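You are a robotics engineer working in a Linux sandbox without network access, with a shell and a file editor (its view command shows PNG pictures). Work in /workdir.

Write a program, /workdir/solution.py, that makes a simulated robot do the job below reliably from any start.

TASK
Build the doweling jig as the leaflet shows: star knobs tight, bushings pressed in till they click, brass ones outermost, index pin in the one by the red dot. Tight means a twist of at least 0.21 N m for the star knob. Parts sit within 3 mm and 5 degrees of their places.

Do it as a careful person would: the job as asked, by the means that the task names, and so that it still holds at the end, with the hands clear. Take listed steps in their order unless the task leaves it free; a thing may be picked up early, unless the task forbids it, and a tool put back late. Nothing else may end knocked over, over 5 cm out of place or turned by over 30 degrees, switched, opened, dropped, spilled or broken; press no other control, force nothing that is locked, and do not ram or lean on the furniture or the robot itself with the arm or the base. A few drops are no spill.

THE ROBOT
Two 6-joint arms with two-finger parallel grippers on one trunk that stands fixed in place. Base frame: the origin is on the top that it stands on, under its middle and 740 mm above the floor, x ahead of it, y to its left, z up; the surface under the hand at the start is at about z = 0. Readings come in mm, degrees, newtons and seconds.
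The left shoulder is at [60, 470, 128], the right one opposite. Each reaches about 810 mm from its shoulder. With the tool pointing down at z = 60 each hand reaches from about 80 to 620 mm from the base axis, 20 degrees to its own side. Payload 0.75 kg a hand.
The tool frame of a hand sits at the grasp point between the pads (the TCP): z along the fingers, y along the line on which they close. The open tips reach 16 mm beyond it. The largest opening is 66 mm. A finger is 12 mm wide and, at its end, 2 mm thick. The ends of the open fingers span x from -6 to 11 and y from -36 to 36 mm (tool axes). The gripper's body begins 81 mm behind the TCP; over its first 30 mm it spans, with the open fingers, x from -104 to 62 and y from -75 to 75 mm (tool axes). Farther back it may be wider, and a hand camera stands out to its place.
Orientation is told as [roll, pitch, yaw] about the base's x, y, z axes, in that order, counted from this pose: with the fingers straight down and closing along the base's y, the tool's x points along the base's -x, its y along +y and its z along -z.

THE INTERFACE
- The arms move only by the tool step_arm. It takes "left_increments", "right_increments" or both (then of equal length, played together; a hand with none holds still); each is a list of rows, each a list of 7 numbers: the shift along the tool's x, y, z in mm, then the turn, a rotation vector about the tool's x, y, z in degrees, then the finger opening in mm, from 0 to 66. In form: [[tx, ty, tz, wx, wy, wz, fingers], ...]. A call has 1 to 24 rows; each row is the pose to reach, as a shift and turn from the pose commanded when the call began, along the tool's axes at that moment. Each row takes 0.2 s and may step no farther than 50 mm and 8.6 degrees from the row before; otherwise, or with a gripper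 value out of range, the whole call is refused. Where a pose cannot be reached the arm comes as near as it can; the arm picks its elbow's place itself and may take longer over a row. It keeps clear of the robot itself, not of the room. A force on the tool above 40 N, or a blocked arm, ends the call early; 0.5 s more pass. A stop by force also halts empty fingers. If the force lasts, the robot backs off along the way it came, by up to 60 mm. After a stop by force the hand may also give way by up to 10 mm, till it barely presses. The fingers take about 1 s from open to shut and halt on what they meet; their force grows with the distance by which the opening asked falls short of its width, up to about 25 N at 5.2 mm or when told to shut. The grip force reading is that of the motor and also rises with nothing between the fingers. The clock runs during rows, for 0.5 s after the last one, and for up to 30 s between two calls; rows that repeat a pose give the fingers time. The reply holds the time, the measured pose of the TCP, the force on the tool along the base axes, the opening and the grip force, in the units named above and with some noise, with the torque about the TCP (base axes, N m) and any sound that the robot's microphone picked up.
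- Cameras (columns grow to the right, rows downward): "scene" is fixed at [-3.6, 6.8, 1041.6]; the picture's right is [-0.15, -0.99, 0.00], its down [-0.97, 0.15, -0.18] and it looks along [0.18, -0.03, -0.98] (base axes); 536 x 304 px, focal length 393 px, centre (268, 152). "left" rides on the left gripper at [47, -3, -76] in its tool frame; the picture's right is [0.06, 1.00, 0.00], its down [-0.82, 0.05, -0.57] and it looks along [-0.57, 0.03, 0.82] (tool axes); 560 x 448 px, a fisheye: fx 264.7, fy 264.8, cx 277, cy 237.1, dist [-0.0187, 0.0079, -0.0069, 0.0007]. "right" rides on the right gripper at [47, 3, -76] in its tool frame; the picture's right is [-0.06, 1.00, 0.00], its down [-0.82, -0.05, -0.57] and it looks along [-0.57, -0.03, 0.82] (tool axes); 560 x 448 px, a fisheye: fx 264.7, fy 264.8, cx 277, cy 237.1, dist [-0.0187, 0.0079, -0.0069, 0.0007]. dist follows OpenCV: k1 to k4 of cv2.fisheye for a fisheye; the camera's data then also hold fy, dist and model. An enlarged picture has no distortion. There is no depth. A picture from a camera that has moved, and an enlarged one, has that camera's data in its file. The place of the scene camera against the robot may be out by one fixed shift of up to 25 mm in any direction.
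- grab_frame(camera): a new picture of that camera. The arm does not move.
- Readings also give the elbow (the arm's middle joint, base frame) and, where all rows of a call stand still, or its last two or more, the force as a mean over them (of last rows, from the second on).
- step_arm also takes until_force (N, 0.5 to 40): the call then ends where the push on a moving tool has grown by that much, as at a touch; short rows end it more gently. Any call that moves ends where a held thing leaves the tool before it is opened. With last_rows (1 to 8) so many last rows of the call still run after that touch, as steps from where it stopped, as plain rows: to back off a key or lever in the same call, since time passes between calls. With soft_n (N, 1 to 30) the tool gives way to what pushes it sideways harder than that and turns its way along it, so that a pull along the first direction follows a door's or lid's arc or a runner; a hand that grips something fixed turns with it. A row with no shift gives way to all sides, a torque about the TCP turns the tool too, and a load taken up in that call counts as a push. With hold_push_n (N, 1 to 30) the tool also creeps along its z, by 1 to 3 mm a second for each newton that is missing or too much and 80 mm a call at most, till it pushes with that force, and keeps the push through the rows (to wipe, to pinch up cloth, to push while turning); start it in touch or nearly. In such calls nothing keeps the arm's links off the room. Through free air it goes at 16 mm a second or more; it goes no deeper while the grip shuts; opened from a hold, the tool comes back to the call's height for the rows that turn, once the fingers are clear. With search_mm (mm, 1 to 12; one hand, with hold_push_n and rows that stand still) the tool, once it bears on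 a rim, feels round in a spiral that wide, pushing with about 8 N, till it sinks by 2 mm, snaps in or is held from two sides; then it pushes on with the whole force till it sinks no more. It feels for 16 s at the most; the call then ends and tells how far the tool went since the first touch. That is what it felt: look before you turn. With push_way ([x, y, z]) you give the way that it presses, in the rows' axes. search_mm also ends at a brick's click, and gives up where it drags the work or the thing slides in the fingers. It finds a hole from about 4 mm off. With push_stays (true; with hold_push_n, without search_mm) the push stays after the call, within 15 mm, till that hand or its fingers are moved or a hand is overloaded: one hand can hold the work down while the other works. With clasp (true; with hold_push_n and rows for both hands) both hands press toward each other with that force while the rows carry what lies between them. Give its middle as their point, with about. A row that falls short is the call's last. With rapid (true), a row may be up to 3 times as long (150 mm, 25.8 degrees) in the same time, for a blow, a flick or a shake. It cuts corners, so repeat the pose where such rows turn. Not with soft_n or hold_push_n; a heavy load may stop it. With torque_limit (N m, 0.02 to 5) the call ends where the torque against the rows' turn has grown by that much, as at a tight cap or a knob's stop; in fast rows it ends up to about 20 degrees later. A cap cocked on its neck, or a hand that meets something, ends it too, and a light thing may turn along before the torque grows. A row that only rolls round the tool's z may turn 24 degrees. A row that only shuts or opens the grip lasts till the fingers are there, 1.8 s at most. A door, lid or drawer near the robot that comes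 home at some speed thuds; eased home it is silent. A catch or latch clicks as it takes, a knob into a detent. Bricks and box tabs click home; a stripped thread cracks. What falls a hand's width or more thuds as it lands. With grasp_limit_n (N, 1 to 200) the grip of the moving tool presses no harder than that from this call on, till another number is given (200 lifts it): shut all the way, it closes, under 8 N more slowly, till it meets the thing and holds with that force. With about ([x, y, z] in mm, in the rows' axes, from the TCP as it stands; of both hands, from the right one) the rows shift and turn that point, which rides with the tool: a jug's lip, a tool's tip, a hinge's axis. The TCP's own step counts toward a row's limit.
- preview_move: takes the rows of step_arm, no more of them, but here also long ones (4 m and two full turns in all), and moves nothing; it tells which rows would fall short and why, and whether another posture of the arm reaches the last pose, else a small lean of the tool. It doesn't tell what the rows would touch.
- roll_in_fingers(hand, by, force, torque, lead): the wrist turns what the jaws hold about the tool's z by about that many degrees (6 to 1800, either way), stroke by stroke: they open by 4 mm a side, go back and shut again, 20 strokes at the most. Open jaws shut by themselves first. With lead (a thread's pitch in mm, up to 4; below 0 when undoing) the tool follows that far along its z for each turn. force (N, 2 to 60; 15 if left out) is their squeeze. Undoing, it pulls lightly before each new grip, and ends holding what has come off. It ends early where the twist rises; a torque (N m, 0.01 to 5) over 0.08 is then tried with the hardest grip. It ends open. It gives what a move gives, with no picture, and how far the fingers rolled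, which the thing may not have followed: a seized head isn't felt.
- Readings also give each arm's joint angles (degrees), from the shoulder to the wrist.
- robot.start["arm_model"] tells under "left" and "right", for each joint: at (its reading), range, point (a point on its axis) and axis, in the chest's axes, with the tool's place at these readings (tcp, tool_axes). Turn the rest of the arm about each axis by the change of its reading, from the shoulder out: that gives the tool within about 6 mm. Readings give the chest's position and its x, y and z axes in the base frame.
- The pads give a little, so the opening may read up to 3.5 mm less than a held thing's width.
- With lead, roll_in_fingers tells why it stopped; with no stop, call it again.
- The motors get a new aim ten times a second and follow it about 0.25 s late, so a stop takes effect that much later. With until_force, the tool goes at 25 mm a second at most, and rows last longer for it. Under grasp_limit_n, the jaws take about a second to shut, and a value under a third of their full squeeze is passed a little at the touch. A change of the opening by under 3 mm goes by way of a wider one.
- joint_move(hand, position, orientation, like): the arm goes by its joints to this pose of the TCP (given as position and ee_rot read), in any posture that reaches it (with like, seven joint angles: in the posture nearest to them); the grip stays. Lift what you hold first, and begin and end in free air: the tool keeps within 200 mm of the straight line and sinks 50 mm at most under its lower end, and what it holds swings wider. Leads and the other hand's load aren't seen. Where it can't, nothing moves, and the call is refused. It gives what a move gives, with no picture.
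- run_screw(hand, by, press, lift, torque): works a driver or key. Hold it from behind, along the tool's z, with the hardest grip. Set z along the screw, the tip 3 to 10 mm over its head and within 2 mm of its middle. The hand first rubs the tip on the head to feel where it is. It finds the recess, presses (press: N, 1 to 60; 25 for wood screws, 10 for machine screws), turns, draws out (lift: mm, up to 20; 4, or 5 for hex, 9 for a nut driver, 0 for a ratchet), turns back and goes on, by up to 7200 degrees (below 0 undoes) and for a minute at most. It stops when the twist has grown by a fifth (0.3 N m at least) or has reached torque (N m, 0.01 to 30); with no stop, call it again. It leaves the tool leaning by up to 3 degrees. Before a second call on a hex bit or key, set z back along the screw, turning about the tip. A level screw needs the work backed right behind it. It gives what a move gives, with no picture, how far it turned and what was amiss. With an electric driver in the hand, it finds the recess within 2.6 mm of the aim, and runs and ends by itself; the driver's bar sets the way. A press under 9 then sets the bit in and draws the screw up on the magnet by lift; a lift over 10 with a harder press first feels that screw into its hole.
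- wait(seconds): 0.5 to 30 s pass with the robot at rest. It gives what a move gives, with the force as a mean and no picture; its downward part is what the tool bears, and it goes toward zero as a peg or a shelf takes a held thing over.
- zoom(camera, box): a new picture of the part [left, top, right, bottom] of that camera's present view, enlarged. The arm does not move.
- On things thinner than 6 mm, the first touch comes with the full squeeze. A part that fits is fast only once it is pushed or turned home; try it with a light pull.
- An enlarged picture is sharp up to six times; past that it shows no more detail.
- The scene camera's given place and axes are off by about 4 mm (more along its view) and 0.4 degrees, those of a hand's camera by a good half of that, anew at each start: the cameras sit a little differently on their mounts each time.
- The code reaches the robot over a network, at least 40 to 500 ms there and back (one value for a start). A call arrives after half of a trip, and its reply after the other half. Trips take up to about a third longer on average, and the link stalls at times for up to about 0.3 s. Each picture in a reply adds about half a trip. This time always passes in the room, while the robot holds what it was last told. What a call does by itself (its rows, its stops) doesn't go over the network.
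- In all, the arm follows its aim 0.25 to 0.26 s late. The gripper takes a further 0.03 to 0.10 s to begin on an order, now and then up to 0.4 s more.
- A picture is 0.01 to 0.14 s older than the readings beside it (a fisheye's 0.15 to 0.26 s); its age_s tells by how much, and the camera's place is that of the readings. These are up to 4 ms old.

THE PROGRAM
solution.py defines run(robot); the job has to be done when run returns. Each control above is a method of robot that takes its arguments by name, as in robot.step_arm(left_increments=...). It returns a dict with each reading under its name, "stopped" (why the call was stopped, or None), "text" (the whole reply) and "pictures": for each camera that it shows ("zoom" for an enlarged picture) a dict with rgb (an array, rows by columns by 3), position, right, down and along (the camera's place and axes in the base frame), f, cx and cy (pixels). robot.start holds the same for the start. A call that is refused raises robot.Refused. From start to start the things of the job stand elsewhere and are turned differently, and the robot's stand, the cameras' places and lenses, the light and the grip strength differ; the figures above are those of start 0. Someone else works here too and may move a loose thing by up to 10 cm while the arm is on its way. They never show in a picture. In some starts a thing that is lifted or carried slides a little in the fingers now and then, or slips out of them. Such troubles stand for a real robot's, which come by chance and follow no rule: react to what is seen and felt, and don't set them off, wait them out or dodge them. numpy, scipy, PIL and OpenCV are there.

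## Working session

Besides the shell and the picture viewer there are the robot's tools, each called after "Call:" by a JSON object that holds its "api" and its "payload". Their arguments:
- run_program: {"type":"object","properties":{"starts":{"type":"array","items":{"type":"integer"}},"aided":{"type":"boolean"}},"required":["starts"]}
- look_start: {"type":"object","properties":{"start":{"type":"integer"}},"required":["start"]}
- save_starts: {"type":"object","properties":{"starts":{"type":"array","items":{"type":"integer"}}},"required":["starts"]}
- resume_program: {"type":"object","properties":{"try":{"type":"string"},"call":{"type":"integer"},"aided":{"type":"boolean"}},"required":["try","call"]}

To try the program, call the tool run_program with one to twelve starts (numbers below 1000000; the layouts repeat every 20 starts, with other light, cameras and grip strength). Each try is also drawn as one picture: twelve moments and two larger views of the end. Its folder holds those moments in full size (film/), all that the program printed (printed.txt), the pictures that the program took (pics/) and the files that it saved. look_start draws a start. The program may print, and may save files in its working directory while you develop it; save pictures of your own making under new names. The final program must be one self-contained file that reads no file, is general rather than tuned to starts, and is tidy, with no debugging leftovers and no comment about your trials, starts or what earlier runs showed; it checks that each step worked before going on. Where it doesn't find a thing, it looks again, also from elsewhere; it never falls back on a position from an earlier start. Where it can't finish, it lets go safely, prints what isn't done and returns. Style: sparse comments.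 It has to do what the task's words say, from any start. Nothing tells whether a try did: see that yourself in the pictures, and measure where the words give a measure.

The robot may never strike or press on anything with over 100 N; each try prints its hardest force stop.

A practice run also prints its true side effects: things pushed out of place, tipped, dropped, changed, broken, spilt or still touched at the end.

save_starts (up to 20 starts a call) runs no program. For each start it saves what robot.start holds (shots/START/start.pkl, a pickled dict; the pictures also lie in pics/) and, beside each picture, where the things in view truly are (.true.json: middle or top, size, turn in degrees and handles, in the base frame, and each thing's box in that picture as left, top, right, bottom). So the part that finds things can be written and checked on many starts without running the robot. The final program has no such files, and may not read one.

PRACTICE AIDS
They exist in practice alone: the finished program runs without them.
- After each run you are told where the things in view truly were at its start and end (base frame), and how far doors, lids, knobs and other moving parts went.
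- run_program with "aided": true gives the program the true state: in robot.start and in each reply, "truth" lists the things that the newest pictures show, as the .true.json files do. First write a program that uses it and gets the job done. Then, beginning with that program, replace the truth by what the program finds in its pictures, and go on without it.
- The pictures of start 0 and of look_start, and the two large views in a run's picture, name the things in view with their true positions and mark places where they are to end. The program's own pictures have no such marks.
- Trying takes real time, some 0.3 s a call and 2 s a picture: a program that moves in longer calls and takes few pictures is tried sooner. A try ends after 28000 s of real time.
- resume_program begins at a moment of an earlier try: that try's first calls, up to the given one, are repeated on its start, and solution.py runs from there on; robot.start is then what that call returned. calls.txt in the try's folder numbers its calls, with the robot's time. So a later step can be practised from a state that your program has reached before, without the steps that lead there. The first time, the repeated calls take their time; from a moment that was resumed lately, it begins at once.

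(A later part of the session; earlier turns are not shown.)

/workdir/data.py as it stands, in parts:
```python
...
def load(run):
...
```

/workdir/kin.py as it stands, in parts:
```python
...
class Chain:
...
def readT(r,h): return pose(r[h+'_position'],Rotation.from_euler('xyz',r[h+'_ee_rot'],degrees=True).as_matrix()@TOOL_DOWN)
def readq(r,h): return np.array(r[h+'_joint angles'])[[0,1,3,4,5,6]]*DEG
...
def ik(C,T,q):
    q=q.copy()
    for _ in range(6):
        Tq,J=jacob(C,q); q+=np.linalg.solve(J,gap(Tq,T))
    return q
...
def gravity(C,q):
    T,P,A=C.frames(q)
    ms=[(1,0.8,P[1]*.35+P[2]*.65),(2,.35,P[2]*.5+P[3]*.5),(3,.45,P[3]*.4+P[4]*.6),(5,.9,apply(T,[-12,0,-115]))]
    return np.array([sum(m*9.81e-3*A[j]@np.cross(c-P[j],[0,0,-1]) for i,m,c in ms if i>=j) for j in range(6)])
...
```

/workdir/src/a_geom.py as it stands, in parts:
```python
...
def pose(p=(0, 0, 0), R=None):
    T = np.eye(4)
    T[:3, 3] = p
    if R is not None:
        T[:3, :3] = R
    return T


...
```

```bash
cd /workdir; cat src/c_view.py; cat dev.py data.py kin.py
```

```text
# ---------------------------------------------------------------- pictures

class View:
    """One picture with its lens."""

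    def __init__(self, picture):
        self.rgb = np.ascontiguousarray(picture["rgb"], dtype=np.uint8)
        self.h, self.w = self.rgb.shape[:2]
        U, _, Vt = np.linalg.svd(np.column_stack([picture[k] for k in ("right", "down", "along")]))
        self.stated = pose(picture["position"], U @ Vt)
        self.f = np.array([picture["f"], picture.get("fy", picture["f"])], float)
        self.c = np.array([picture["cx"], picture["cy"]], float) - 0.5
        self.dist = picture["dist"] if picture.get("model") == "fisheye" else None
        self.tones = np.sqrt(self.rgb.astype(np.float32) + 8)
        self._maps = None

    def bend(self, angle):
        a2, k = angle * angle, self.dist
        return 1 + a2 * (k[0] + a2 * (k[1] + a2 * (k[2] + a2 * k[3])))

    def project(self, X):
        if self.dist is None:
            return X[..., :2] / np.maximum(X[..., 2:], 1e-3) * self.f + self.c
        r = np.maximum(np.hypot(X[..., 0], X[..., 1]), 1e-9)
        angle = np.minimum(np.arctan2(r, X[..., 2]), 1.5)
        return X[..., :2] * (angle * self.bend(angle) / r)[..., None] * self.f + self.c

    def rays(self, uv):
        m = (np.asarray(uv, float) - self.c) / self.f
        if self.dist is None:
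            return unit(np.concatenate([m, np.ones_like(m[..., :1])], -1))
        r = np.maximum(np.linalg.norm(m, axis=-1), 1e-9)
        angle = r
        for _ in range(6):
            angle = r / self.bend(angle)
        return np.concatenate([m * (np.sin(angle) / r)[..., None], np.cos(angle)[..., None]], -1)

    def shows(self, uv, margin=4):
        inside = (uv > margin).all(-1) & (uv < [self.w - 1 - margin, self.h - 1 - margin]).all(-1)
        if self.dist is not None:
            inside &= np.linalg.norm(uv - self.c, axis=-1) < 1.02 * self.f[0]
        return inside

    def sample(self, image, uv):
        uv = uv.astype(np.float32)
        return cv2.remap(image, uv[..., 0], uv[..., 1], cv2.INTER_LINEAR, borderMode=cv2.BORDER_REPLICATE)

    def edge_maps(self):
        """How surely each pixel lies on a sharp edge, for eight directions of its normal."""
        if self._maps is None:
            fine, soft = (cv2.GaussianBlur(self.tones, (0, 0), s) for s in (0.9, 3.5))
            gx, gy = (cv2.Sobel(fine - 0.7 * soft, cv2.CV_32F, *d, scale=1 / 8) for d in ((1, 0), (0, 1)))
            xx, xy, yy = (gx * gx).sum(2), (gx * gy).sum(2), (gy * gy).sum(2)
            size = np.sqrt(xx + yy)
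            normal = np.arctan2(2 * xy, xx - yy)
            strength = size * size / (size * size + (2.5 * np.median(size) + 0.03) ** 2)
            strength *= size > 0.75 * cv2.dilate(size, np.ones((3, 3), np.uint8))
            self._maps = np.stack([strength * np.maximum(np.cos(normal - k * np.pi / 4), 0) ** 2
                                   for k in range(8)]).astype(np.float32)
        return self._maps

    def nearest_edges(self, uv, normal, reach):
        """Offset, contrast and polarity of the best edge within `reach` pixels along each normal."""
        s = np.arange(-reach - 2, reach + 2.01, 0.5)
        along = normal[:, ::-1] * [-1, 1]
        grid = uv[:, None] + s[None, :, None] * normal[:, None]
        profile = sum(self.sample(self.tones, grid + k * along[:, None]) for k in (-1.2, 0, 1.2)) / 3
        slope = 2 * ndimage.gaussian_filter1d(profile, 1.4, axis=1, order=1, mode="nearest")
        size = np.linalg.norm(slope, axis=2)
        peak = (size[:, 1:-1] >= size[:, :-2]) & (size[:, 1:-1] > size[:, 2:]) & (abs(s[1:-1]) <= reach)
        merit = peak * size[:, 1:-1] / (size[:, 1:-1] + 0.5) * np.exp(-0.5 * (s[1:-1] / reach) ** 2)
        i, k = np.arange(len(uv)), merit.argmax(1) + 1
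        a, b, c = size[i, k - 1], size[i, k], size[i, k + 1]
        offset = s[k] + 0.25 * np.clip((a - c) / np.minimum(a - 2 * b + c, -1e-9), -2, 2)
        return offset, b * (merit.max(1) > 0), np.sign(slope[i, k].sum(1))


class Outline:
    """A shape's visible edges in one view, for a guess of its pose in the camera's frame."""

    def __init__(self, view, shape, T, hidden, spacing=7.0):
        eye = inv(T)[:3, 3]
        X, along = shape.edges(eye, max(spacing * np.linalg.norm(eye) / view.f[0], 0.4))
        inside = apply(T, X)
        keep = (inside[:, 2] > 10) & view.shows(view.project(inside)) & ~shape.hides(eye, X) & ~hidden(inside)
        keep &= np.linalg.norm(np.cross(unit(X - eye), along), axis=1) > 0.15
        self.X, inside = X[keep], inside[keep]
        self.uv = view.project(inside)
        t = unit(view.project(apply(T, self.X + 0.05 * along[keep])) - self.uv)
        self.normal = t[:, ::-1] * [1, -1]
        steps = np.diag([1e-2] * 3 + [1e-4] * 3)
        self.flow = np.stack([(view.project(apply(T @ nudge(d), self.X)) - self.uv) / d.sum() for d in steps], -1)
        self.J = np.einsum("ni,nij->nj", self.normal, self.flow)


def likely_poses(view, outline, T, cov, count):
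    """Tries the outline at all places that `cov` allows and gives the best few."""
    pick = slice(None, None, max(1, len(outline.uv) // 150))
    uv, normal, flow = outline.uv[pick], outline.normal[pick], outline.flow[pick]
    root = np.linalg.cholesky(cov + 1e-12 * np.eye(6))
    _, sizes, modes = np.linalg.svd((flow @ root).reshape(-1, 6) / np.sqrt(len(uv)), full_matrices=False)
    cell = max(1.0, sizes[0] / 10, sizes[2] / 2, sizes[3] / 1.2)
    axes = [np.arange(-n, n + 1) * cell / s if n else np.zeros(1)
            for s in sizes[:3] for n in [int(3 * s / cell)]]
    grid = np.stack(np.meshgrid(*axes, indexing="ij"), -1)
    moves = grid.reshape(-1, 3) @ modes[:3] @ root.T
    size = 2 * int(cell * 0.6) + 1
    maps = np.stack([cv2.dilate(m, np.ones((size, size), np.uint8)) for m in view.edge_maps()])
    maps -= maps.mean(0) * 0.8
    maps[:, [0, -1]] = maps[:, :, [0, -1]] = 0.1
    way = np.rint(np.arctan2(normal[:, 1], normal[:, 0]) / (np.pi / 8)).astype(int) % 8
    u = np.clip(np.rint(uv[:, 0] + moves @ flow[:, 0].T), 0, view.w - 1).astype(np.int32)
    v = np.clip(np.rint(uv[:, 1] + moves @ flow[:, 1].T), 0, view.h - 1).astype(np.int32)
    score = maps[way, v, u].mean(1).reshape(grid.shape[:3]) - 0.004 * (grid ** 2).sum(-1)
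    peaks = np.flatnonzero(score == ndimage.maximum_filter(score, 3, mode="nearest"))
    peaks = peaks[np.argsort(-score.ravel()[peaks])][:count]
    peaks = peaks[score.ravel()[peaks] > score.max() - 0.15]
    return [T @ nudge(moves[i]) for i in peaks], max(2.5, 1.2 * cell + sizes[3] * 1.5)


class Fit:
    """A shape pulled onto the picture's edges, held back by what was known of its pose."""

    def __init__(self, view, shape, T, prior, cov, hidden, reach):
        self.T, self.quality, self.count, self.surprise = T, 0.0, 0, 0.0
        hold = np.zeros((7, 7))
        hold[:6, :6] = np.linalg.inv(cov + 1e-12 * np.eye(6))
        hold[6, 6] = 1 / 0.25 ** 2
        for reach in [r for r in reach * 0.65 ** np.arange(8) if r > 2] + [2.0, 2.0]:
            outline = Outline(view, shape, self.T, hidden)
            if len(outline.uv) < 12:
                return
            offset, contrast, polarity = view.nearest_edges(outline.uv, outline.normal, reach)
            # The seventh unknown is how far glare moves all edges toward their dark side.
            J = np.c_[outline.J, polarity]
            trust = np.clip((contrast - 0.05) / 0.3, 0, 1) * min(1, 60 / len(J)) / 0.4 ** 2
            back, d = np.r_[gap(self.T, prior), 0], np.zeros(7)
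            for k in range(8):
                weight = trust / (1 + ((offset - J @ d) / max(0.6 * reach * 0.75 ** k, 0.7)) ** 2) ** 2
                H, b = J.T @ (weight[:, None] * J), J.T @ (weight * offset)
                d = np.linalg.solve(H + hold, b + hold @ back)
            self.T = self.T @ nudge(d[:6])
        b, glare = b - H[:, :6] @ d[:6], H[6, 6] + hold[6, 6]
        self.H = H[:6, :6] - np.outer(H[:6, 6], H[6, :6]) / glare
        self.b = b[:6] - H[:6, 6] * b[6] / glare
        self.X, self.count = outline.X, len(J)
        self.met = (abs(offset - J @ d) < 0.9) * np.clip((contrast - 0.05) / 0.15, 0, 1)
        self.quality = self.met.mean()
        back = gap(self.T, prior)
        self.surprise = back @ hold[:6, :6] @ back


def best_fit(view, shape, T, cov, hidden, spread=None):
    outline = Outline(view, shape, T, hidden)
    if len(outline.uv) < 12:
        return None
    poses, reach = likely_poses(view, outline, T, cov if spread is None else spread, 4)
    fits = [Fit(view, shape, start, T, cov, hidden, reach) for start in poses]
    return max(fits, key=lambda fit: fit.quality * min(1, fit.count / len(outline.uv)) ** 0.5 - 0.003 * fit.surprise)
import glob as _g
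for _f in sorted(_g.glob('/workdir/src/[a-c]_*.py')): exec(open(_f).read())
from data import *
np.set_printoptions(suppress=True,linewidth=200,precision=2)
def mkview(p): return View(dict(p,rgb=rgb(p)))
def truth(L,name): return [t for t in L[0][2]['truth'] if t['name']==name]
def overlay(v,fits,k=1):
    im=cv2.resize(v.rgb,None,fx=k,fy=k,interpolation=cv2.INTER_CUBIC)[:,:,::-1].copy()
    for f in fits:
        if f is None or not f.count: continue
        for u,m in zip(v.project(apply(f.T,f.X)),f.met):
            cv2.circle(im,tuple(int(x) for x in np.round(((u+.5)*k-.5)*16)),14,(0,255,0) if m>.5 else (0,0,255),-1,cv2.LINE_AA,4)
    return im
def sheet(ims,nc,out='view/a.png',maxw=1700):
    h=max(i.shape[0] for i in ims); w=max(i.shape[1] for i in ims)
    ims=[cv2.copyMakeBorder(i,0,h-i.shape[0],0,w-i.shape[1],0) for i in ims]
    while len(ims)%nc: ims.append(ims[0]*0)
    m=np.vstack([np.hstack(ims[i:i+nc]) for i in range(0,len(ims),nc)]); s=min(1,maxw/m.shape[1],maxw/m.shape[0])
    cv2.imwrite(out,cv2.resize(m,None,fx=s,fy=s,interpolation=cv2.INTER_AREA))
import pickle,glob,cv2,numpy as np,re
def load(run):
    L=pickle.load(open(f'{run}/log.pkl','rb'))
    fs=sorted(f for f in glob.glob(f'{run}/pics/*.png') if not f.split('/')[-1].startswith('000_'))
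    out=[];i=0;last=L[0][2]
    for name,k,e in L:
        if 'left_position' in e: last=e
        for c,cam in e.get('cams',{}).items():
            p=dict(cam); p['file']=fs[i]; p['hand']=k['camera']; p['read']=last; p['kind']=c; i+=1
            out.append(p)
    return L,out
def rgb(p): return cv2.imread(p['file'])[:,:,::-1].copy()
from fitdev import *
class Chain:
    def __init__(s,m,chest):
        k=[0,1,3,4,5,6]; s.k=k
        s.q0=np.array(m['at'])[k]*DEG; s.pt=np.array(m['point'])[k]+chest; s.ax=unit(np.array(m['axis'])[k])
        U,_,Vt=np.linalg.svd(np.array(m['tool_axes']).T); s.T0=pose(np.array(m['tcp'])+chest,U@Vt)
    def frames(s,q):
        T=np.eye(4); P=[];A=[]
        for p,a,d in zip(s.pt,s.ax,q-s.q0):
            P.append(apply(T,p));A.append(T[:3,:3]@a)
            R=turn(a*d); T=T@pose(p-R@p,R)
        return T@s.T0,np.array(P),np.array(A)
    def fk(s,q): return s.frames(q)[0]
def readT(r,h): return pose(r[h+'_position'],Rotation.from_euler('xyz',r[h+'_ee_rot'],degrees=True).as_matrix()@TOOL_DOWN)
def readq(r,h): return np.array(r[h+'_joint angles'])[[0,1,3,4,5,6]]*DEG
def jacob(C,q):
    T,P,A=C.frames(q); R=T[:3,:3]
    return T,np.vstack([(np.cross(A,T[:3,3]-P)@R).T,(A@R).T])
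def ik(C,T,q):
    q=q.copy()
    for _ in range(6):
        Tq,J=jacob(C,q); q+=np.linalg.solve(J,gap(Tq,T))
    return q
MOUNT={'left':pose([47.05,-3.2,-75.6],turn(np.array([-28.07,-26.43,83.6])*DEG)),'right':pose([47.0,2.7,-75.55],turn(np.array([-26.85,-28.5,90.12])*DEG))}
def gravity(C,q):
    T,P,A=C.frames(q)
    ms=[(1,0.8,P[1]*.35+P[2]*.65),(2,.35,P[2]*.5+P[3]*.5),(3,.45,P[3]*.4+P[4]*.6),(5,.9,apply(T,[-12,0,-115]))]
    return np.array([sum(m*9.81e-3*A[j]@np.cross(c-P[j],[0,0,-1]) for i,m,c in ms if i>=j) for j in range(6)])
def fitpar(obs,g,sd,Rs=(10,6,4,2,2,2)):
    """obs: list of (view, fn(g)->(X,Tn) in camera frame)"""
    g=np.array(g,float); g0=g.copy(); sd=np.array(sd,float); I=np.eye(4)
    for R in Rs:
        Js=[];O=[];W=[]
        for v,fn in obs:
            X,Tn=fn(g,g); uv,n,off,b,ok=search(v,I,X,Tn,R)
            J=np.zeros((len(X),len(g)))
            for j in range(len(g)):
                d=g.copy(); e=sd[j]*1e-3; d[j]+=e
                J[:,j]=((v.project(fn(d,g)[0])-uv)*n).sum(1)/e
            Js.append(J);O.append(off);W.append(ok*np.minimum(b/.5,1))
        J=np.vstack(Js);off=np.concatenate(O);w0=np.concatenate(W); d=np.zeros(len(g))
        for it in range(10):
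            r=off-J@d; w=w0/(1+(r/max(R/3*.8**it,.5))**2)**2
            H=J.T@(w[:,None]*J)/.25+np.diag(1/sd**2); d=np.linalg.solve(H,J.T@(w*off)/.25-(g-g0)/sd**2)
        g=g+d
    r=off-J@d
    return g,np.sqrt(np.diag(np.linalg.inv(H))),((abs(r)<.8)&(w0>0)).sum()/max(1,(w0>0).sum())
def linen(a,b,n):
    a,b=np.array(a,float),np.array(b,float); t=(np.arange(n)+.5)/n
    return a+t[:,None]*(b-a),np.tile(unit(b-a),(n,1))
def tocam(T,XT): return apply(T,XT[0]),XT[1]@T[:3,:3].T
```

```bash
cd /workdir; cat solution.py; cat batch.py; cat geo.py; cat fitdev.py
```

```text
import numpy as np, pickle, os, time
from scipy.spatial.transform import Rotation as Rot
R0=np.diag([-1.,1,-1])
def rot(rpy): return Rot.from_euler('xyz',rpy,degrees=True).as_matrix()@R0
LOG=[]
def run(robot):
    last={}
    def call(name,**k):
        r=getattr(robot,name)(**k)
        e={a:b for a,b in r.items() if a not in('pictures',)}
        e['cams']={c:{a:b for a,b in p.items() if a!='rgb'} for c,p in r.get('pictures',{}).items()}
        LOG.append((name,k,e))
        return r
    T=robot.start['truth']
    LOG.append(('start',{}, {a:b for a,b in robot.start.items() if a!='pictures'}))
    def get(n): return [t for t in T if t['name']==n]
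    rng=np.random.default_rng(1)
    def view(hand,target,h,yaw,pitch=0,roll=0,half=110,ahead=25,fish=True):
        Rz=Rot.from_euler('z',yaw,degrees=True).as_matrix()
        p=np.array(target,float)+[0,0,h]-Rz@[ahead*0,0,0]
        p=p+Rz@[ahead,0,0]
        try: r=call('joint_move',hand=hand,position=list(map(float,p)),orientation=[float(roll),float(pitch),float(yaw)])
        except robot.Refused as e:
            print('refused',hand,p,yaw,e); return
        R=rot(r[hand+'_ee_rot']); P=np.array(r[hand+'_position'])
        c=P+R@[47,0,-76]; d=R.T@(np.array(target)-c)
        x=d[1]; y=d@[-0.82,0,-0.57]; z=d@[-0.57,0,0.82]
        th=np.arctan2(np.hypot(x,y),z); u=277+264.7*th*x/np.hypot(x,y); v=237+264.7*th*y/np.hypot(x,y)
        if fish: call('grab_frame',camera=hand)
        if half:
            call('zoom',camera=hand,box=[int(max(0,u-half)),int(max(0,v-half)),int(min(560,u+half)),int(min(448,v+half))])
    call('joint_move',hand='left',position=[300,450,250],orientation=[0,0,0])
    call('joint_move',hand='right',position=[300,-450,250],orientation=[0,0,0])
    B=get('bushing block')[0]['centre']; F=get('beech jig fence')[0]['centre']; Pl=get('drilled jig plate')[0]['centre']
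    for hand,sg,objs in (('right',-1,[B,F]),('left',1,[Pl,F])):
        n=0
        while n<32:
            o=np.array(objs[n%2][:2]); p=o+rng.uniform(-170,170,2); z=rng.uniform(110,220)
            d=np.hypot(p[0]-60,p[1]-sg*470)
            if d<230 or d>560 or p[0]>370 or np.hypot(*p)<190 or p[0]<60: continue
            yaw=np.degrees(np.arctan2(*(o-p)[::-1]))+rng.uniform(-30,30)
            if np.hypot(*(o-p))<60: yaw=rng.uniform(-180,180)
            tilt=rng.uniform(-12,12,2)*(n%3==0)
            try: call('joint_move',hand=hand,position=[float(p[0]),float(p[1]),z],orientation=[float(tilt[0]),float(tilt[1]),float(yaw)])
            except robot.Refused: continue
            call('wait',seconds=0.5)
            call('grab_frame',camera=hand); n+=1
        call('joint_move',hand=hand,position=[300,sg*450,250],orientation=[0,0,0])
    pickle.dump(LOG,open('log.pkl','wb'))
from dev import *
from kin import Chain,ik,MOUNT,readq,gravity
import kin; kin.turn=turn
from scipy.optimize import least_squares
import sys
OUT=pickle.load(open('wide.pkl','rb'))
G={'off':np.array([2,1,1,3,3,3])*DEG,'mnt':np.array([2,2,3,.3*DEG,.3*DEG,.3*DEG]),'sag':np.array([1e-6,.3,.3,1,1,1e-6])*DEG,'base':np.array([8,8,3,.5*DEG,.5*DEG,1e-6]),'gain':np.ones(6)*.02,'len':np.array([3,3,3.]),'tilt':np.array([1,1])*DEG}
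def solve(s,h,groups):
    M,O,am=OUT[s]; M=[m for m in M if m['h']==h and m['quality']>.8 and m['count']>60]
    C=Chain(am[h],np.array([0,0,128.])); names=sorted(set(m['n'] for m in M))
    qm=np.mean([m['q'] for m in M],0)
    for m in M:
        m['g']=gravity(C,m['q']); F=np.diag([.3,.3,.3,.06*DEG,.06*DEG,.06*DEG])**2
        H=np.linalg.solve(np.eye(6)+m['H']@F,m['H']); w,V=np.linalg.eigh((H+H.T)/2); m['W']=(V*np.sqrt(np.maximum(w,0))).T
        m['z']=np.linalg.solve(m['H']+np.diag([1e-4]*3+[1]*3),m['b'])
    sd=np.concatenate([G[g] for g in groups]+[np.array([.4,.4,1 if n!='block' else .05]+([.02*DEG]*2 if n!='plate' else [5*DEG]*2)+[.4*DEG]) for n in names])
    def split(x):
        d={g:np.zeros(len(G[g])) for g in G}; i=0
        for g in groups: d[g]=x[i:i+len(G[g])]; i+=len(G[g])
        for n in names: d[n]=x[i:i+6]; i+=6
        return d
    sh=pose(C.pt[1])
    def rs(u):
        d=split(u*sd); out=[]; B=sh@nudge(d['base'])@inv(sh); Os={n:O[n]@nudge(d[n]) for n in names}; Mt=nudge(np.r_[0,0,0,d['tilt'],0])@MOUNT[h]@nudge(d['mnt'])
        for m in M:
            T,P,A=C.frames(m['q']+d['off']+d['sag']*m['g']+d['gain']*(m['q']-qm))
            T[:3,3]+=d['len'][0]*unit(P[2]-P[1])+d['len'][1]*unit(P[4]-P[2])+d['len'][2]*T[:3,2]
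            out.append(m['W']@(gap(m['T'],inv(B@T@Mt)@Os[m['n']])-m['z']))
        r=np.array(out); n=np.linalg.norm(r,axis=1,keepdims=True)
        return np.r_[(r/(1+(n/5)**2)**.25).ravel(),u]
    r=least_squares(rs,np.zeros(len(sd)),max_nfev=12); d=split(r.x*sd)
    f=lambda g:d[g]/np.where(G[g]<.06,DEG if g!='gain' else .01,1)
    print(s,h,'n',len(M),'chi/n %.2f'%(2*r.cost/len(M)),' '.join(g+str(np.round(f(g),1)) for g in groups if g!='mnt'),*[n[0]+str(np.round(d[n][:3],1)) for n in names],flush=True)
for groups in [g.split(',') for g in sys.argv[1:]]:
    for s in (12,32,2):
        for h in('right','left'): solve(s,h,groups)
    print()
from kin import *
from scipy.optimize import least_squares
np.set_printoptions(suppress=True,linewidth=200,precision=2)
res=pickle.load(open('pnp.pkl','rb'))
R,Lf,Tb,Tp=res[12]
L,P4=load('runs/004_start12'); st=L[0][2]; L5,P5=load('runs/005_start12')
CAL={}
for h,ps,To in(('right',R,Tb),('left',Lf,Tp)):
    C=Chain(st['arm_model'][h],np.array([0,0,128.]))
    ps=[p for p in ps if p['q']>.6]
    for p in ps:
        p['qq']=ik(C,p['Tread']@inv(MOUNT[h]),readq(p['read'],h))
        cov=np.linalg.inv(p['H']+np.eye(6)*1e-4)*4+np.diag([.2,.2,.2,.05*DEG,.05*DEG,.05*DEG])**2
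        p['W']=np.linalg.cholesky(np.linalg.inv(cov)).T
    def rs(x):
        o=To@nudge(x[:6]); out=[p['W']@gap(p['Tco'],inv(C.fk(p['qq']+x[6:12])@MOUNT[h]@nudge(x[12:18]))@o) for p in ps]
        return np.r_[np.concatenate(out),x[:6]/np.array([.4,.4,.1,.02*DEG,.02*DEG,.4*DEG]),x[6:12]/(3*DEG),x[12:18]/np.array([2,2,2,.25*DEG,.25*DEG,.25*DEG])]
    x=least_squares(rs,np.zeros(18),loss='soft_l1',x_scale='jac').x; CAL[h]=(C,x); print(h,x[6:12]/DEG,x[12:15])
def cam(p):
    C,x=CAL[p['hand']]; h=p['hand']; v=View(p); q=ik(C,v.read@inv(MOUNT[h]),readq(p['read'],h))
    return v,C.fk(q+x[6:12])@MOUNT[h]@nudge(x[12:18])
def pic(P,n): return [p for p in P if int(p['file'].split('/')[-1][:3])==n][0]
def side(v,Tc,c,z0,z1,half=20,k=14):
    """vertical plane through c facing the camera"""
    d=np.array(c,float)-Tc[:3,3]; d[2]=0; d=unit(d); r=np.cross(d,UP)
    T=pose([c[0],c[1],0],np.column_stack([r,UP,np.cross(r,UP)]))
    return v.top(inv(Tc)@T,(-half,half),(z0,z1),0,1/k)
def arc(c,r,z,camp,a0,a1,n):
    d=camp-np.array([c[0],c[1],0]); b=np.arctan2(d[1],d[0]); a=b+np.linspace(a0,a1,n)*DEG
    return np.c_[c[0]+r*np.cos(a),c[1]+r*np.sin(a),a*0+z],np.c_[-np.sin(a),np.cos(a),0*a]
def sil(c,r,z0,z1,camp,n=10):
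    d=camp[:2]-c[:2]; b=np.arctan2(d[1],d[0]); e=np.arccos(min(1,r/np.linalg.norm(d)))
    return [linen([c[0]+r*np.cos(a),c[1]+r*np.sin(a),z0],[c[0]+r*np.cos(a),c[1]+r*np.sin(a),z1],n) for a in(b-e,b+e)]
def run(name,ps,model,g,sd,Rs=(16,12,8,5,3,2,2)):
    obs=[];g=list(g)+[0]*3*len(ps); sd=list(sd)+[.4]*3*len(ps); n0=len(g)-3*len(ps)
    for i,p in enumerate(ps):
        v,Tc=cam(p)
        obs.append((v,(lambda Tc,i:lambda g,_:tocam(inv(Tc)@pose(g[n0+3*i:n0+3*i+3]),cat(model(g,Tc[:3,3]))))(Tc,i)))
    g,s,q=fitpar(obs,g,sd,Rs); print(name,g[:n0],'\n   sd',s[:n0],'q %.2f'%q,g[n0:])
    return [draw(v,np.eye(4),lambda T:fn(g,g),1) for v,fn in obs]
if __name__=='__main__':
    ims=[]
    def bush(g,cp):
        c=g[:2]; top,r,ch,ri,ci=g[2:7]
        return [arc(c,r-ch,top,cp,-180,175,40),arc(c,r,top-ch,cp,-90,90,20),arc(c,ri+ci,top,cp,-180,175,30),arc(c,ri,top-ci,cp,100,260,16)]
    ims+=run('bush',[pic(P5,58),pic(P5,61)],bush,[279,-238,45,8.5,.8,4.05,1],[1,1,.5,.3,.2,.2,.2])
    def pin(g,cp):
        c=g[:2]; top,r,ch,hb,rs,cb=g[2:8]
        return [arc(c,r-ch,top,cp,-180,175,30)]+sil(c,r,hb+1,top-ch-1,cp)+[arc(c,r,hb,cp,-80,80,16)]+sil(c,rs,4,hb-8,cp)+[arc(c,rs,cb,cp,-60,60,8)]
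    ims+=run('pin',[pic(P5,69),pic(P4,65),pic(P4,67)],pin,[407,-295,47,7.5,1.5,30,3.95,1.5],[1,1,.5,.3,.4,2,.2,.5])
    def wash(g,cp):
        c=g[:2]; top,r,ri,th=g[2:6]
        return [arc(c,r,top,cp,-180,175,40),arc(c,ri,top,cp,-120,120,20),arc(c,r,top-th,cp,-70,70,16)]
    ims+=run('washer',[pic(P5,83),pic(P5,86),pic(P4,105),pic(P4,109)],wash,[240,305,26,12,4.3,4],[1,1,.5,.3,.3,.4],Rs=(8,5,3,2,2))
    def knob(g,cp):
        x,y,yaw,top,r0,r1,r2,q0,q1,ch=g[:10]; a=np.arange(90)*4*DEG; out=[]
        for z,f in((top,lambda a:r0+r1*np.cos(6*a)+r2*np.cos(12*a)),(top-ch,lambda a:q0+q1*np.cos(6*a)+r2*np.cos(12*a))):
            Pn=lambda a:np.c_[x+f(a)*np.cos(a+yaw*DEG),y+f(a)*np.sin(a+yaw*DEG),a*0+z]
            out.append((Pn(a),unit(Pn(a+1e-3)-Pn(a))))
        return out
    ims+=run('knob',[pic(P5,64),pic(P4,56),pic(P4,53)],knob,[202,-248,129+30,24,14.3,1,0,16,1,1.5],[1,1,3,.3,.5,.3,.1,.5,.3,.5])
    def fence(g,cp):
        x,y,yaw,h,sx,sy,top,r,ch,w=g[:10]; T=flat(x,y,h,yaw); c=apply(T,[-sx,sy,0]); c2=apply(T,[sx,sy,0])
        E=[linen((-130,-w,0),(130,-w,0),60),linen((-130,w,0),(130,w,0),60),linen((-130,-w,0),(-130,w,0),12),linen((130,-w,0),(130,w,0),12),linen((-130,-w,-h),(130,-w,-h),60)]
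        return [tocam(T,e) for e in E]+[arc(c,r-ch,top,cp,-180,175,20),arc(c2,r-ch,top,cp,-180,175,20)]+sil(c,r,h+2,top-2,cp)
    ims+=run('fence',[pic(P5,89),pic(P5,92),pic(P4,116),pic(P4,119),pic(P4,123)],fence,[246,57,-87,30,108,0,52.5,4,.8,18],[1,1,.5,2,1,1,1,.2,.2,.3],Rs=(10,8,5,3,2,2))
    while len(ims)%5: ims.append(ims[0]*0)
    m=np.vstack([np.hstack(ims[i:i+5]) for i in range(0,len(ims),5)]); cv2.imwrite('view/a.png',cv2.resize(m,None,fx=.6,fy=.6,interpolation=cv2.INTER_AREA))
exec(open('/workdir/src/a_geom.py').read())
from data import *
class View:
    def __init__(s,pic):
        s.rgb=pic['rgb'] if 'rgb' in pic else rgb(pic)
        U,_,Vt=np.linalg.svd(np.column_stack([pic['right'],pic['down'],pic['along']]))
        s.read=pose(pic['position'],U@Vt)
        s.f=np.array([pic['f'],pic.get('fy',pic['f'])]); s.c=np.array([pic['cx'],pic['cy']])-PIX
        s.dist=pic.get('dist') if pic.get('model')=='fisheye' else None
        s.img=np.sqrt(s.rgb.astype(np.float32)+8)
        s.h,s.w=s.rgb.shape[:2]
    def project(s,X):
        if s.dist is None:
            return X[...,:2]/np.maximum(X[...,2:],1e-3)*s.f+s.c
        r=np.maximum(np.hypot(X[...,0],X[...,1]),1e-9); th=np.arctan2(r,X[...,2]); t2=th*th; k=s.dist
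        d=th*(1+t2*(k[0]+t2*(k[1]+t2*(k[2]+t2*k[3]))))
        return X[...,:2]*(d/r)[...,None]*s.f+s.c
    def rays(s,uv):
        m=(np.asarray(uv,float)-s.c)/s.f
        if s.dist is None: return unit(np.concatenate([m,np.ones_like(m[...,:1])],-1))
        d=np.maximum(np.linalg.norm(m,axis=-1),1e-9); th=d.copy(); k=s.dist
        for _ in range(6):
            t2=th*th; th=d/(1+t2*(k[0]+t2*(k[1]+t2*(k[2]+t2*k[3]))))
        return np.concatenate([m*(np.sin(th)/d)[...,None],np.cos(th)[...,None]],-1)
    def top(s,Tco,xs,ys,z=0,step=1):
        X,Y=np.meshgrid(np.arange(*xs,step),np.arange(ys[1],ys[0],-step))
        uv=s.project(apply(Tco,np.stack([X,Y,X*0+z],-1))).astype(np.float32)
        return cv2.remap(s.rgb,uv[...,0],uv[...,1],cv2.INTER_CUBIC)
PIX=0.5
def line(a,b,step):
    a,b=np.array(a,float),np.array(b,float); n=max(2,int(np.linalg.norm(b-a)/step))
    t=(np.arange(n)+.5)/n
    return a+t[:,None]*(b-a),np.tile(unit(b-a),(n,1))
def ring(c,r,n):
    a=np.arange(n)*2*np.pi/n
    return np.array(c)+r*np.c_[np.cos(a),np.sin(a),0*a],np.c_[-np.sin(a),np.cos(a),0*a]
def rect(lx,ly,z,step):
    c=[(-lx/2,-ly/2,z),(lx/2,-ly/2,z),(lx/2,ly/2,z),(-lx/2,ly/2,z)]
    return [line(c[i],c[(i+1)%4],step) for i in range(4)]
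def cat(L): return np.vstack([l[0] for l in L]),np.vstack([l[1] for l in L])
def search(v,Tco,X,Tn,R,sig=None):
    Xc=apply(Tco,X); uv=v.project(Xc); t=unit(v.project(apply(Tco,X+.05*Tn))-uv); n=np.c_[t[:,1],-t[:,0]]
    s=np.arange(-R-1,R+1.01,.5); prof=0
    for a in(-1,0,1):
        g=(uv[:,None]+s[None,:,None]*n[:,None]+a*t[:,None]).astype(np.float32)
        prof=prof+cv2.remap(v.img,g[...,0],g[...,1],cv2.INTER_LINEAR,borderMode=cv2.BORDER_REPLICATE)/3
    d=np.linalg.norm(ndimage.gaussian_filter1d(prof,1.4,axis=1,order=1,mode='nearest'),axis=2)*2
    pk=(d[:,1:-1]>=d[:,:-2])&(d[:,1:-1]>d[:,2:])
    sc=d[:,1:-1]*pk*np.exp(-.5*(s[1:-1]/(sig or R))**2)
    k=sc.argmax(1)+1; i=np.arange(len(X))
    a,b,c=d[i,k-1],d[i,k],d[i,k+1]
    off=s[k]+.25*np.clip((a-c)/np.minimum(a-2*b+c,-1e-9),-2,2)
    ok=(sc.max(1)>0.08)&(uv[:,0]>3)&(uv[:,1]>3)&(uv[:,0]<v.w-4)&(uv[:,1]<v.h-4)&(Xc[:,2]>5)
    if v.dist is not None: ok&=np.linalg.norm(uv-v.c,axis=1)<270
    return uv,n,off,b,ok
def jac(v,Tco,X,n):
    u0=v.project(apply(Tco,X)); J=np.zeros((len(X),6))
    for j in range(6):
        d=np.zeros(6); d[j]=1e-2 if j<3 else 1e-4
        J[:,j]=((v.project(apply(Tco@nudge(d),X))-u0)*n).sum(1)/d[j]
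    return J
def fit(v,Tco,model,Rs=(12,8,5,3,2,2),sd=(30,30,30,.1,.1,.1)):
    T0=Tco.copy(); W0=np.diag(1/np.array(sd)**2)
    for R in Rs:
        X,Tn=model(Tco)
        uv,n,off,b,ok=search(v,Tco,X,Tn,R)
        J=jac(v,Tco,X,n); d=np.zeros(6); e0=gap(T0,Tco)
        for it in range(8):
            r=off-J@d; c=max(R/3*.75**it,.4); w=ok/(1+(r/c)**2)**2*np.minimum(b/.5,1)
            H=J.T@(w[:,None]*J)/.5**2; d=np.linalg.solve(H+W0,J.T@(w*off)/.5**2-W0@e0)
        Tco=Tco@nudge(d)
    r=off-J@d
    return Tco,H,(ok&(abs(r)<.8)).sum()/len(X),np.sqrt((w*r*r).sum()/w.sum())
def draw(v,Tco,model,k=2):
    im=cv2.resize(v.rgb,None,fx=k,fy=k,interpolation=cv2.INTER_CUBIC)[:,:,::-1].copy()
    for u in v.project(apply(Tco,model(Tco)[0])):
        if abs(u).max()<3000: cv2.circle(im,tuple(int(x) for x in np.round(((u+.5)*k-.5)*16)),16,(0,255,0),-1,cv2.LINE_AA,4)
    return im
def coarse(v,Tco,lx,ly,cls,rng=50):
    st=2; xs=(-lx/2-rng-10,lx/2+rng+10); ys=(-ly/2-rng-10,ly/2+rng+10); best=None
    for a in range(-10,11,2):
      for dz in (-10,0,10,20):
        T=Tco@flat(0,0,dz,a)
        m=cls(v.top(T,xs,ys,0,st).astype(np.float32))
        t=-np.ones((int(ly/st)+8,int(lx/st)+8),np.float32); t[4:-4,4:-4]=.5
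        r=cv2.matchTemplate(m.astype(np.float32),t,cv2.TM_CCORR); _,mx,_,l=cv2.minMaxLoc(r)
        if best is None or mx>best[0]:
            best=(mx,T@pose([xs[0]+(l[0]+t.shape[1]/2-.5)*st,ys[1]-(l[1]+t.shape[0]/2-.5)*st,0]))
    return best[1]
def woodcls(m): return ((m[...,0]>m[...,2]*1.12)&(m[...,1]>m[...,2]*1.1)&(m[...,0]>70))|(m.min(-1)>245)
def platecls(m): return (m[...,0]>m[...,2]*1.08)&(m[...,0]>m[...,1]*1.12)
def truth(L,name): return [t for t in L[0][2]['truth'] if t['name']==name]
def boxedges(T,lx,ly,h,step=4,c=(0,0,0)):
    cam=inv(T)[:3,3]-c; L=rect(lx,ly,0,step)
    vis=[cam[1]<-ly/2,cam[0]>lx/2,cam[1]>ly/2,cam[0]<-lx/2]
    B=rect(lx,ly,-h,step); cs=[(-lx/2,-ly/2),(lx/2,-ly/2),(lx/2,ly/2),(-lx/2,ly/2)]
    for i in range(4):
        if vis[i]: L.append(B[i])
        if vis[i] or vis[i-1]: L.append(line((*cs[i],0),(*cs[i],-h),step))
    return [(a+c,b) for a,b in L]
def platem(T): return cat(boxedges(T,260,58,12)+[ring((x,11,0),4.3,16) for x in(-108,108)]+[ring((x,-16.5,0),6.1,16) for x in(-80,-48,-16,16,48,80)])
def blockm(T): return cat(boxedges(T,200,100,36))
def fencem(T): return cat(boxedges(T,260,36,30))
```

View /workdir/start0/pics/000_scene.png

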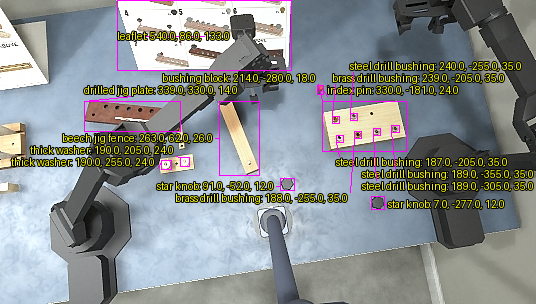

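```bash
cd /workdir; ls start0 start0/pics shots/0 shots/0/pics runs/005_start12 ; cat runs/005_start12/printed.txt | tail -5; python - <<'E'
import pickle,json
s=pickle.load(open('shots/0/start.pkl','rb'))
print(s.keys())
print(s['arm_model'])
print(s['text'])
import glob
for f in glob.glob('shots/0/pics/*scene*.true.json'): print(open(f).read()[:3000])
E
```

```text
runs/005_start12:
calls.txt
film
film.png
log.pkl
pics
printed.txt
solution.py

shots/0:
pics
start.pkl

shots/0/pics:
000_left.json
000_left.png
000_left.true.json
000_right.json
000_right.png
000_right.true.json
000_scene.json
000_scene.png
000_scene.true.json

start0:
pics

start0/pics:
000_left.json
000_left.png
000_right.json
000_right.png
000_scene.json
000_scene.png
refused right [ 167.         -308.62177826   57.        ] 60 it found no way there; nothing moved
dict_keys(['stopped', 'text', 't', 'left_position', 'left_ee_rot', 'left_contact_force', 'left_moment', 'left_gripper_width', 'left_grip_force', 'left_joint angles', 'left_elbow', 'right_position', 'right_ee_rot', 'right_contact_force', 'right_moment', 'right_gripper_width', 'right_grip_force', 'right_joint angles', 'right_elbow', 'chest position', 'chest axes', 'pictures', 'arm_model'])
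{'left': {'at': [63.69, 38.66, 0.0, 33.22, 0.03, 109.14, 63.39], 'range': [[-175.0, 175.0], [-104.0, 70.0], [0.0, 0.0], [2.0, 178.0], [-175.0, 175.0], [-105.0, 126.0], [-175.0, 175.0]], 'point': [[60.0, 470.0, -48.0], [60.0, 470.0, 0.0], [60.0, 470.0, 0.0], [163.7, 260.3, 197.1], [247.9, 89.9, 259.3], [290.1, 4.8, 290.4], [289.2, 6.4, 185.7]], 'axis': [[0.0, 0.0, -1.0], [0.8964, 0.4433, 0.0], [0.0, 0.0, 0.0], [0.8964, 0.4433, 0.0], [-0.4213, 0.8519, -0.311], [0.8965, 0.4431, -0.0005], [0.0083, -0.0158, 0.9998]], 'slides': [False, False, False, False, False, False, False], 'tcp': [288.5, 7.9, 90.7], 'tool_axes': [[-1.0, 0.0044, 0.0076], [0.0046, 0.9999, 0.0158], [-0.0075, 0.0158, -0.9998]]}, 'right': {'at': [17.68, -6.86, 0.0, 92.13, -0.03, 95.55, 17.6], 'range': [[-175.0, 175.0], [-104.0, 70.0], [0.0, 0.0], [2.0, 178.0], [-175.0, 175.0], [-105.0, 126.0], [-175.0, 175.0]], 'point': [[60.0, -470.0, -48.0], [60.0, -470.0, 0.0], [60.0, -470.0, 0.0], [82.2, -462.9, 305.0], [272.1, -402.4, 321.5], [367.0, -372.1, 329.8], [365.6, -372.6, 225.0]], 'axis': [[0.0, 0.0, 1.0], [-0.3037, 0.9528, 0.0], [0.0, 0.0, 0.0], [-0.3037, 0.9528, 0.0], [0.9495, 0.3027, 0.0825], [-0.3037, 0.9528, -0.0004], [-0.0135, -0.0048, -0.9999]], 'slides': [False, False, False, False, False, False, False], 'tcp': [364.4, -373.1, 130.0], 'tool_axes': [[-0.9999, -0.0006, 0.0127], [-0.0006, 1.0, -0.0048], [-0.0127, -0.0048, -0.9999]]}}
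t: 0.0
left_position: [288.5, 7.9, 218.6]
left_ee_rot: [0.9, 0.4, -0.3]
left_contact_force: [0.3, -2.8, 0.6]
left_moment: [0.1, -0.02, -0.01]
left_gripper_width: 65.9
left_grip_force: 0.0
left_joint angles: [63.7, 38.7, 0.0, 33.2, 0.0, 109.1, 63.4]
left_elbow: [163.9, 260.0, 325.0]
right_position: [364.5, -373.0, 258.0]
right_ee_rot: [-0.3, 0.7, 0.0]
right_contact_force: [-0.2, 0.9, 0.2]
right_moment: [-0.03, -0.04, -0.02]
right_gripper_width: 65.9
right_grip_force: 0.1
right_joint angles: [17.7, -6.9, 0.0, 92.1, 0.0, 95.6, 17.6]
right_elbow: [82.0, -463.0, 432.8]
chest position: [0.1, 0.1, 128.0]
chest axes: [[1.0, 0.0, 0.0], [0.0, 1.0, 0.0], [0.0, 0.0, 1.0]]
{"time_s": 0.0, "things": [{"name": "beech jig fence", "centre": [263.0, 62.0, 26.0], "size": [260.0, 36.0, 52.0], "yaw": -167.0, "tilt": 0, "foot_top_z": [0.0, 53.0], "box": [219, 101, 259, 175]}, {"name": "drilled jig plate", "centre": [339.0, 330.0, 14.0], "size": [260.0, 58.0, 12.0], "yaw": 75.0, "tilt": 7, "foot_top_z": [0.0, 27.0], "box": [84, 101, 180, 131]}, {"name": "index pin", "centre": [330.0, -181.0, 24.0], "size": [15.0, 15.0, 47.0], "yaw": 144.0, "tilt": 0, "foot_top_z": [0.0, 47.0], "box": [317, 85, 323, 94]}, {"name": "thick washer", "centre": [190.0, 255.0, 24.0], "size": [24.0, 24.0, 4.0], "yaw": -90.0, "tilt": 0, "foot_top_z": [22.0, 26.0], "box": [161, 160, 171, 169]}, {"name": "thick washer", "centre": [190.0, 205.0, 24.0], "size": [24.0, 24.0, 4.0], "yaw": -90.0, "tilt": 0, "foot_top_z": [22.0, 26.0], "box": [180, 157, 189, 166]}, {"name": "brass drill bushing", "centre": [239.0, -205.0, 35.0], "size": [17.0, 17.0, 21.0], "yaw": -89.0, "tilt": 0, "foot_top_z": [24.0, 45.0], "box": [332, 116, 339, 123]}, {"name": "steel drill bushing", "centre": [187.0, -205.0, 35.0], "size": [17.0, 17.0, 21.0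], "yaw": -89.0, "tilt": 0, "foot_top_z": [24.0, 45.0], "box": [336, 135, 343, 142]}, {"name": "steel drill bushing", "centre": [189.0, -355.0, 35.0], "size": [17.0, 17.0, 21.0], "yaw": -89.0, "tilt": 0, "foot_top_z": [24.0, 45.0], "box": [391, 125, 399, 132]}, {"name": "steel drill bushing", "centre": [240.0, -255.0, 35.0], "size": [17.0, 17.0, 21.0], "yaw": -89.0, "tilt": 0, "foot_top_z": [24.0, 45.0], "box": [350, 113, 357, 120]}, {"name": "steel drill bushing", "centre": [189.0, -305.0, 35.0], "size": [17.0, 17.0, 21.0], "yaw": -89.0, "tilt": 0, "foot_top_z": [24.0, 45.0], "box": [373, 128, 380, 135]}, {"name": "brass drill bushing", "centre": [188.0, -255.0, 35.0], "size": [17.0, 17.0, 21.0], "yaw": -89.0, "tilt": 0, "foot_top_z": [24.0, 45.0], "box": [354, 131, 361, 138]}, {"name": "star knob", "centre": [91.0, -52.0, 12.0], "size": [30.0, 34.0, 24.0], "yaw": 47.0, "tilt": 0, "foot_top_z": [0.0, 24.0], "box": [280, 178, 294, 190]}, {"name": "star knob", "centre": [7.0, -277.0, 12.0], "size": [30.0, 34.0, 24.0], "yaw": -88.0, "tilt": 0, "foot_top_z": [0.0, 24.0], "box": [371, 196, 384, 209]}, {"name": "leaflet", "centre": [540.0, 86.0, 133.0], "size": [420.0, 193.0, 265.0], "yaw": -98.0, "tilt": 0, "foot_top_z": [0.0, 265.0], "box": [117, 0, 291, 70]}, {"name": "bushing block", "centre": [214.0, -280.0, 18.0], "size": [200.0, 100.0, 36.0], "yaw": -89.0, "tilt": 0, "foot_top_z": [0.0, 36.0], "box": [322, 101, 406, 151]}]}
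```

```bash
cd /workdir; ls runs/002_start0/pics runs/003_start0/pics | head -80; ls view; cat tile.py
```

```text
runs/002_start0/pics:
000_left.json
000_left.png
000_right.json
000_right.png
000_scene.json
000_scene.png
002_scene.json
002_scene.png
003_zoom.json
003_zoom.png
004_zoom.json
004_zoom.png
005_zoom.json
005_zoom.png
006_zoom.json
006_zoom.png
007_zoom.json
007_zoom.png
008_zoom.json
008_zoom.png
010_left.json
010_left.png
012_zoom.json
012_zoom.png
013_zoom.json
013_zoom.png
014_zoom.json
014_zoom.png
015_zoom.json
015_zoom.png
016_zoom.json
016_zoom.png

runs/003_start0/pics:
000_left.json
000_left.png
000_right.json
000_right.png
000_scene.json
000_scene.png
062_right.json
062_right.png
063_zoom.json
063_zoom.png
066_right.json
066_right.png
067_zoom.json
067_zoom.png
069_right.json
069_right.png
070_zoom.json
070_zoom.png
073_right.json
073_right.png
074_zoom.json
074_zoom.png
078_left.json
078_left.png
079_zoom.json
079_zoom.png
081_left.json
081_left.png
082_zoom.json
082_zoom.png
085_left.json
085_left.png
086_zoom.json
086_zoom.png
a.png
b.png
left.png
m0.png
m1.png
right.png
import sys,cv2,numpy as np
out=sys.argv[1]; nc=int(sys.argv[2]); fs=sys.argv[3:]
ims=[cv2.imread(f) for f in fs]
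h=max(i.shape[0] for i in ims); w=max(i.shape[1] for i in ims)
T=[]
for f,i in zip(fs,ims):
    i=cv2.copyMakeBorder(i,0,h-i.shape[0],0,w-i.shape[1],0)
    cv2.putText(i,f.split('/')[-1][:-4],(3,14),0,0.5,(0,255,255),1)
    T.append(i)
while len(T)%nc: T.append(np.zeros_like(T[0]))
m=np.vstack([np.hstack(T[r:r+nc]) for r in range(0,len(T),nc)])
s=min(1,1700/m.shape[1],1700/m.shape[0])
if s<1: m=cv2.resize(m,None,fx=s,fy=s,interpolation=cv2.INTER_AREA)
cv2.imwrite(out,m)
```

```bash
cd /workdir; python tile.py view/a.png 3 runs/002_start0/pics/01[0-6]_*.png
```

```text
(no output)
```

View /workdir/view/a.png

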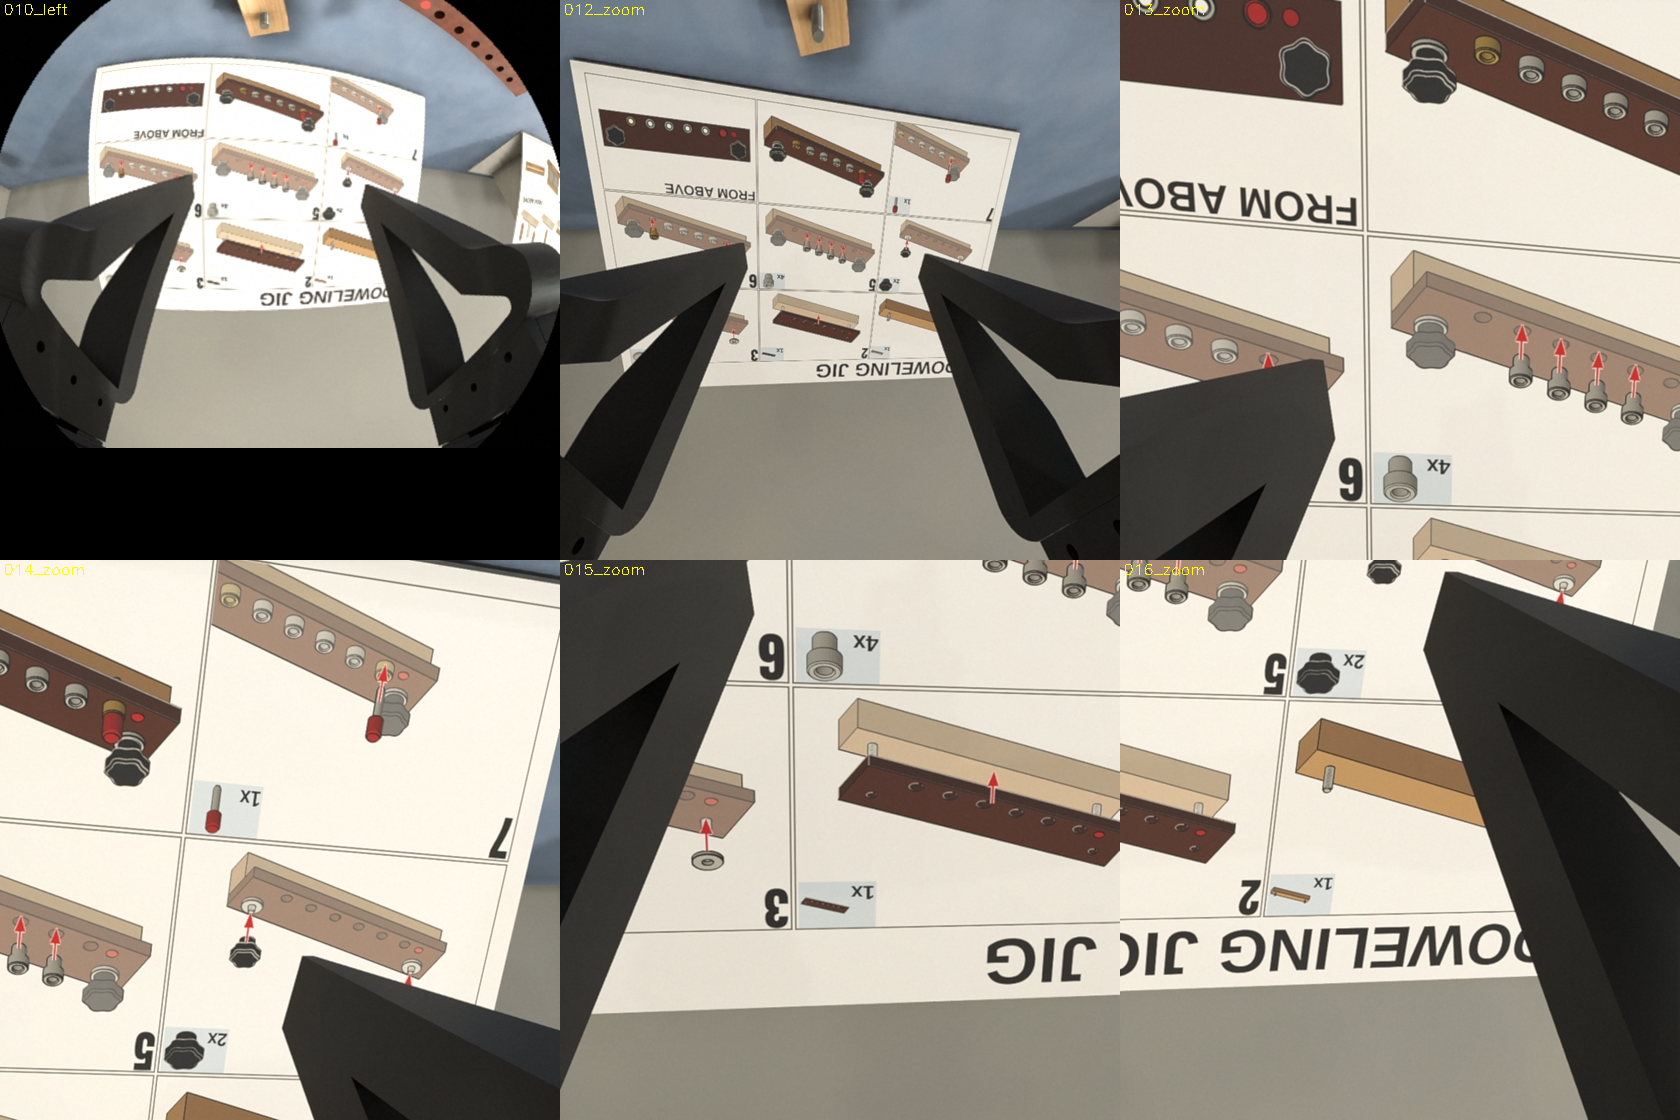

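```bash
cd /workdir; cat > lag.py <<'E'
from dev import *
from kin import Chain,ik,readq,readT,gravity
import matplotlib; matplotlib.use('Agg'); import matplotlib.pyplot as plt
fig,ax=plt.subplots(4,6,figsize=(20,12))
for row,(s,h) in enumerate([(12,'right'),(12,'left'),(2,'right'),(34,'right')]):
    L=pickle.load(open(f'runs/006_start{s}/log.pkl','rb')); C=Chain(L[0][2]['arm_model'][h],np.array([0,0,128.]))
    qp=None; D=[]
    for i,(n,k,e) in enumerate(L):
        if n=='joint_move' and k['hand']==h:
            if L[min(i+1,len(L)-1)][0]=='wait': e=L[i+1][2]
            q=ik(C,readT(e,h),readq(e,h))
            qc=ik(C,pose(k['position'],Rotation.from_euler('xyz',k['orientation'],degrees=True).as_matrix()@TOOL_DOWN),q)
            if qp is not None: D.append((qc-q,q-qp,gravity(C,q)))
            qp=q
    D=np.array(D)
    for j in range(6):
        x=D[:,2,j] if j in(1,2) else D[:,1,j]/DEG
        ax[row,j].scatter(x,D[:,0,j]/DEG,c=np.sign(D[:,1,j]),cmap='coolwarm'); ax[row,j].set_title(f'{s} {h} j{j}'); ax[row,j].grid()
plt.tight_layout(); plt.savefig('view/a.png',dpi=80)
E
python lag.py
```

```text
Traceback (most recent call last):
  File "/workdir/lag.py", line 3, in <module>
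    import matplotlib; matplotlib.use('Agg'); import matplotlib.pyplot as plt
    ^^^^^^^^^^^^^^^^^
ModuleNotFoundError: No module named 'matplotlib'
```

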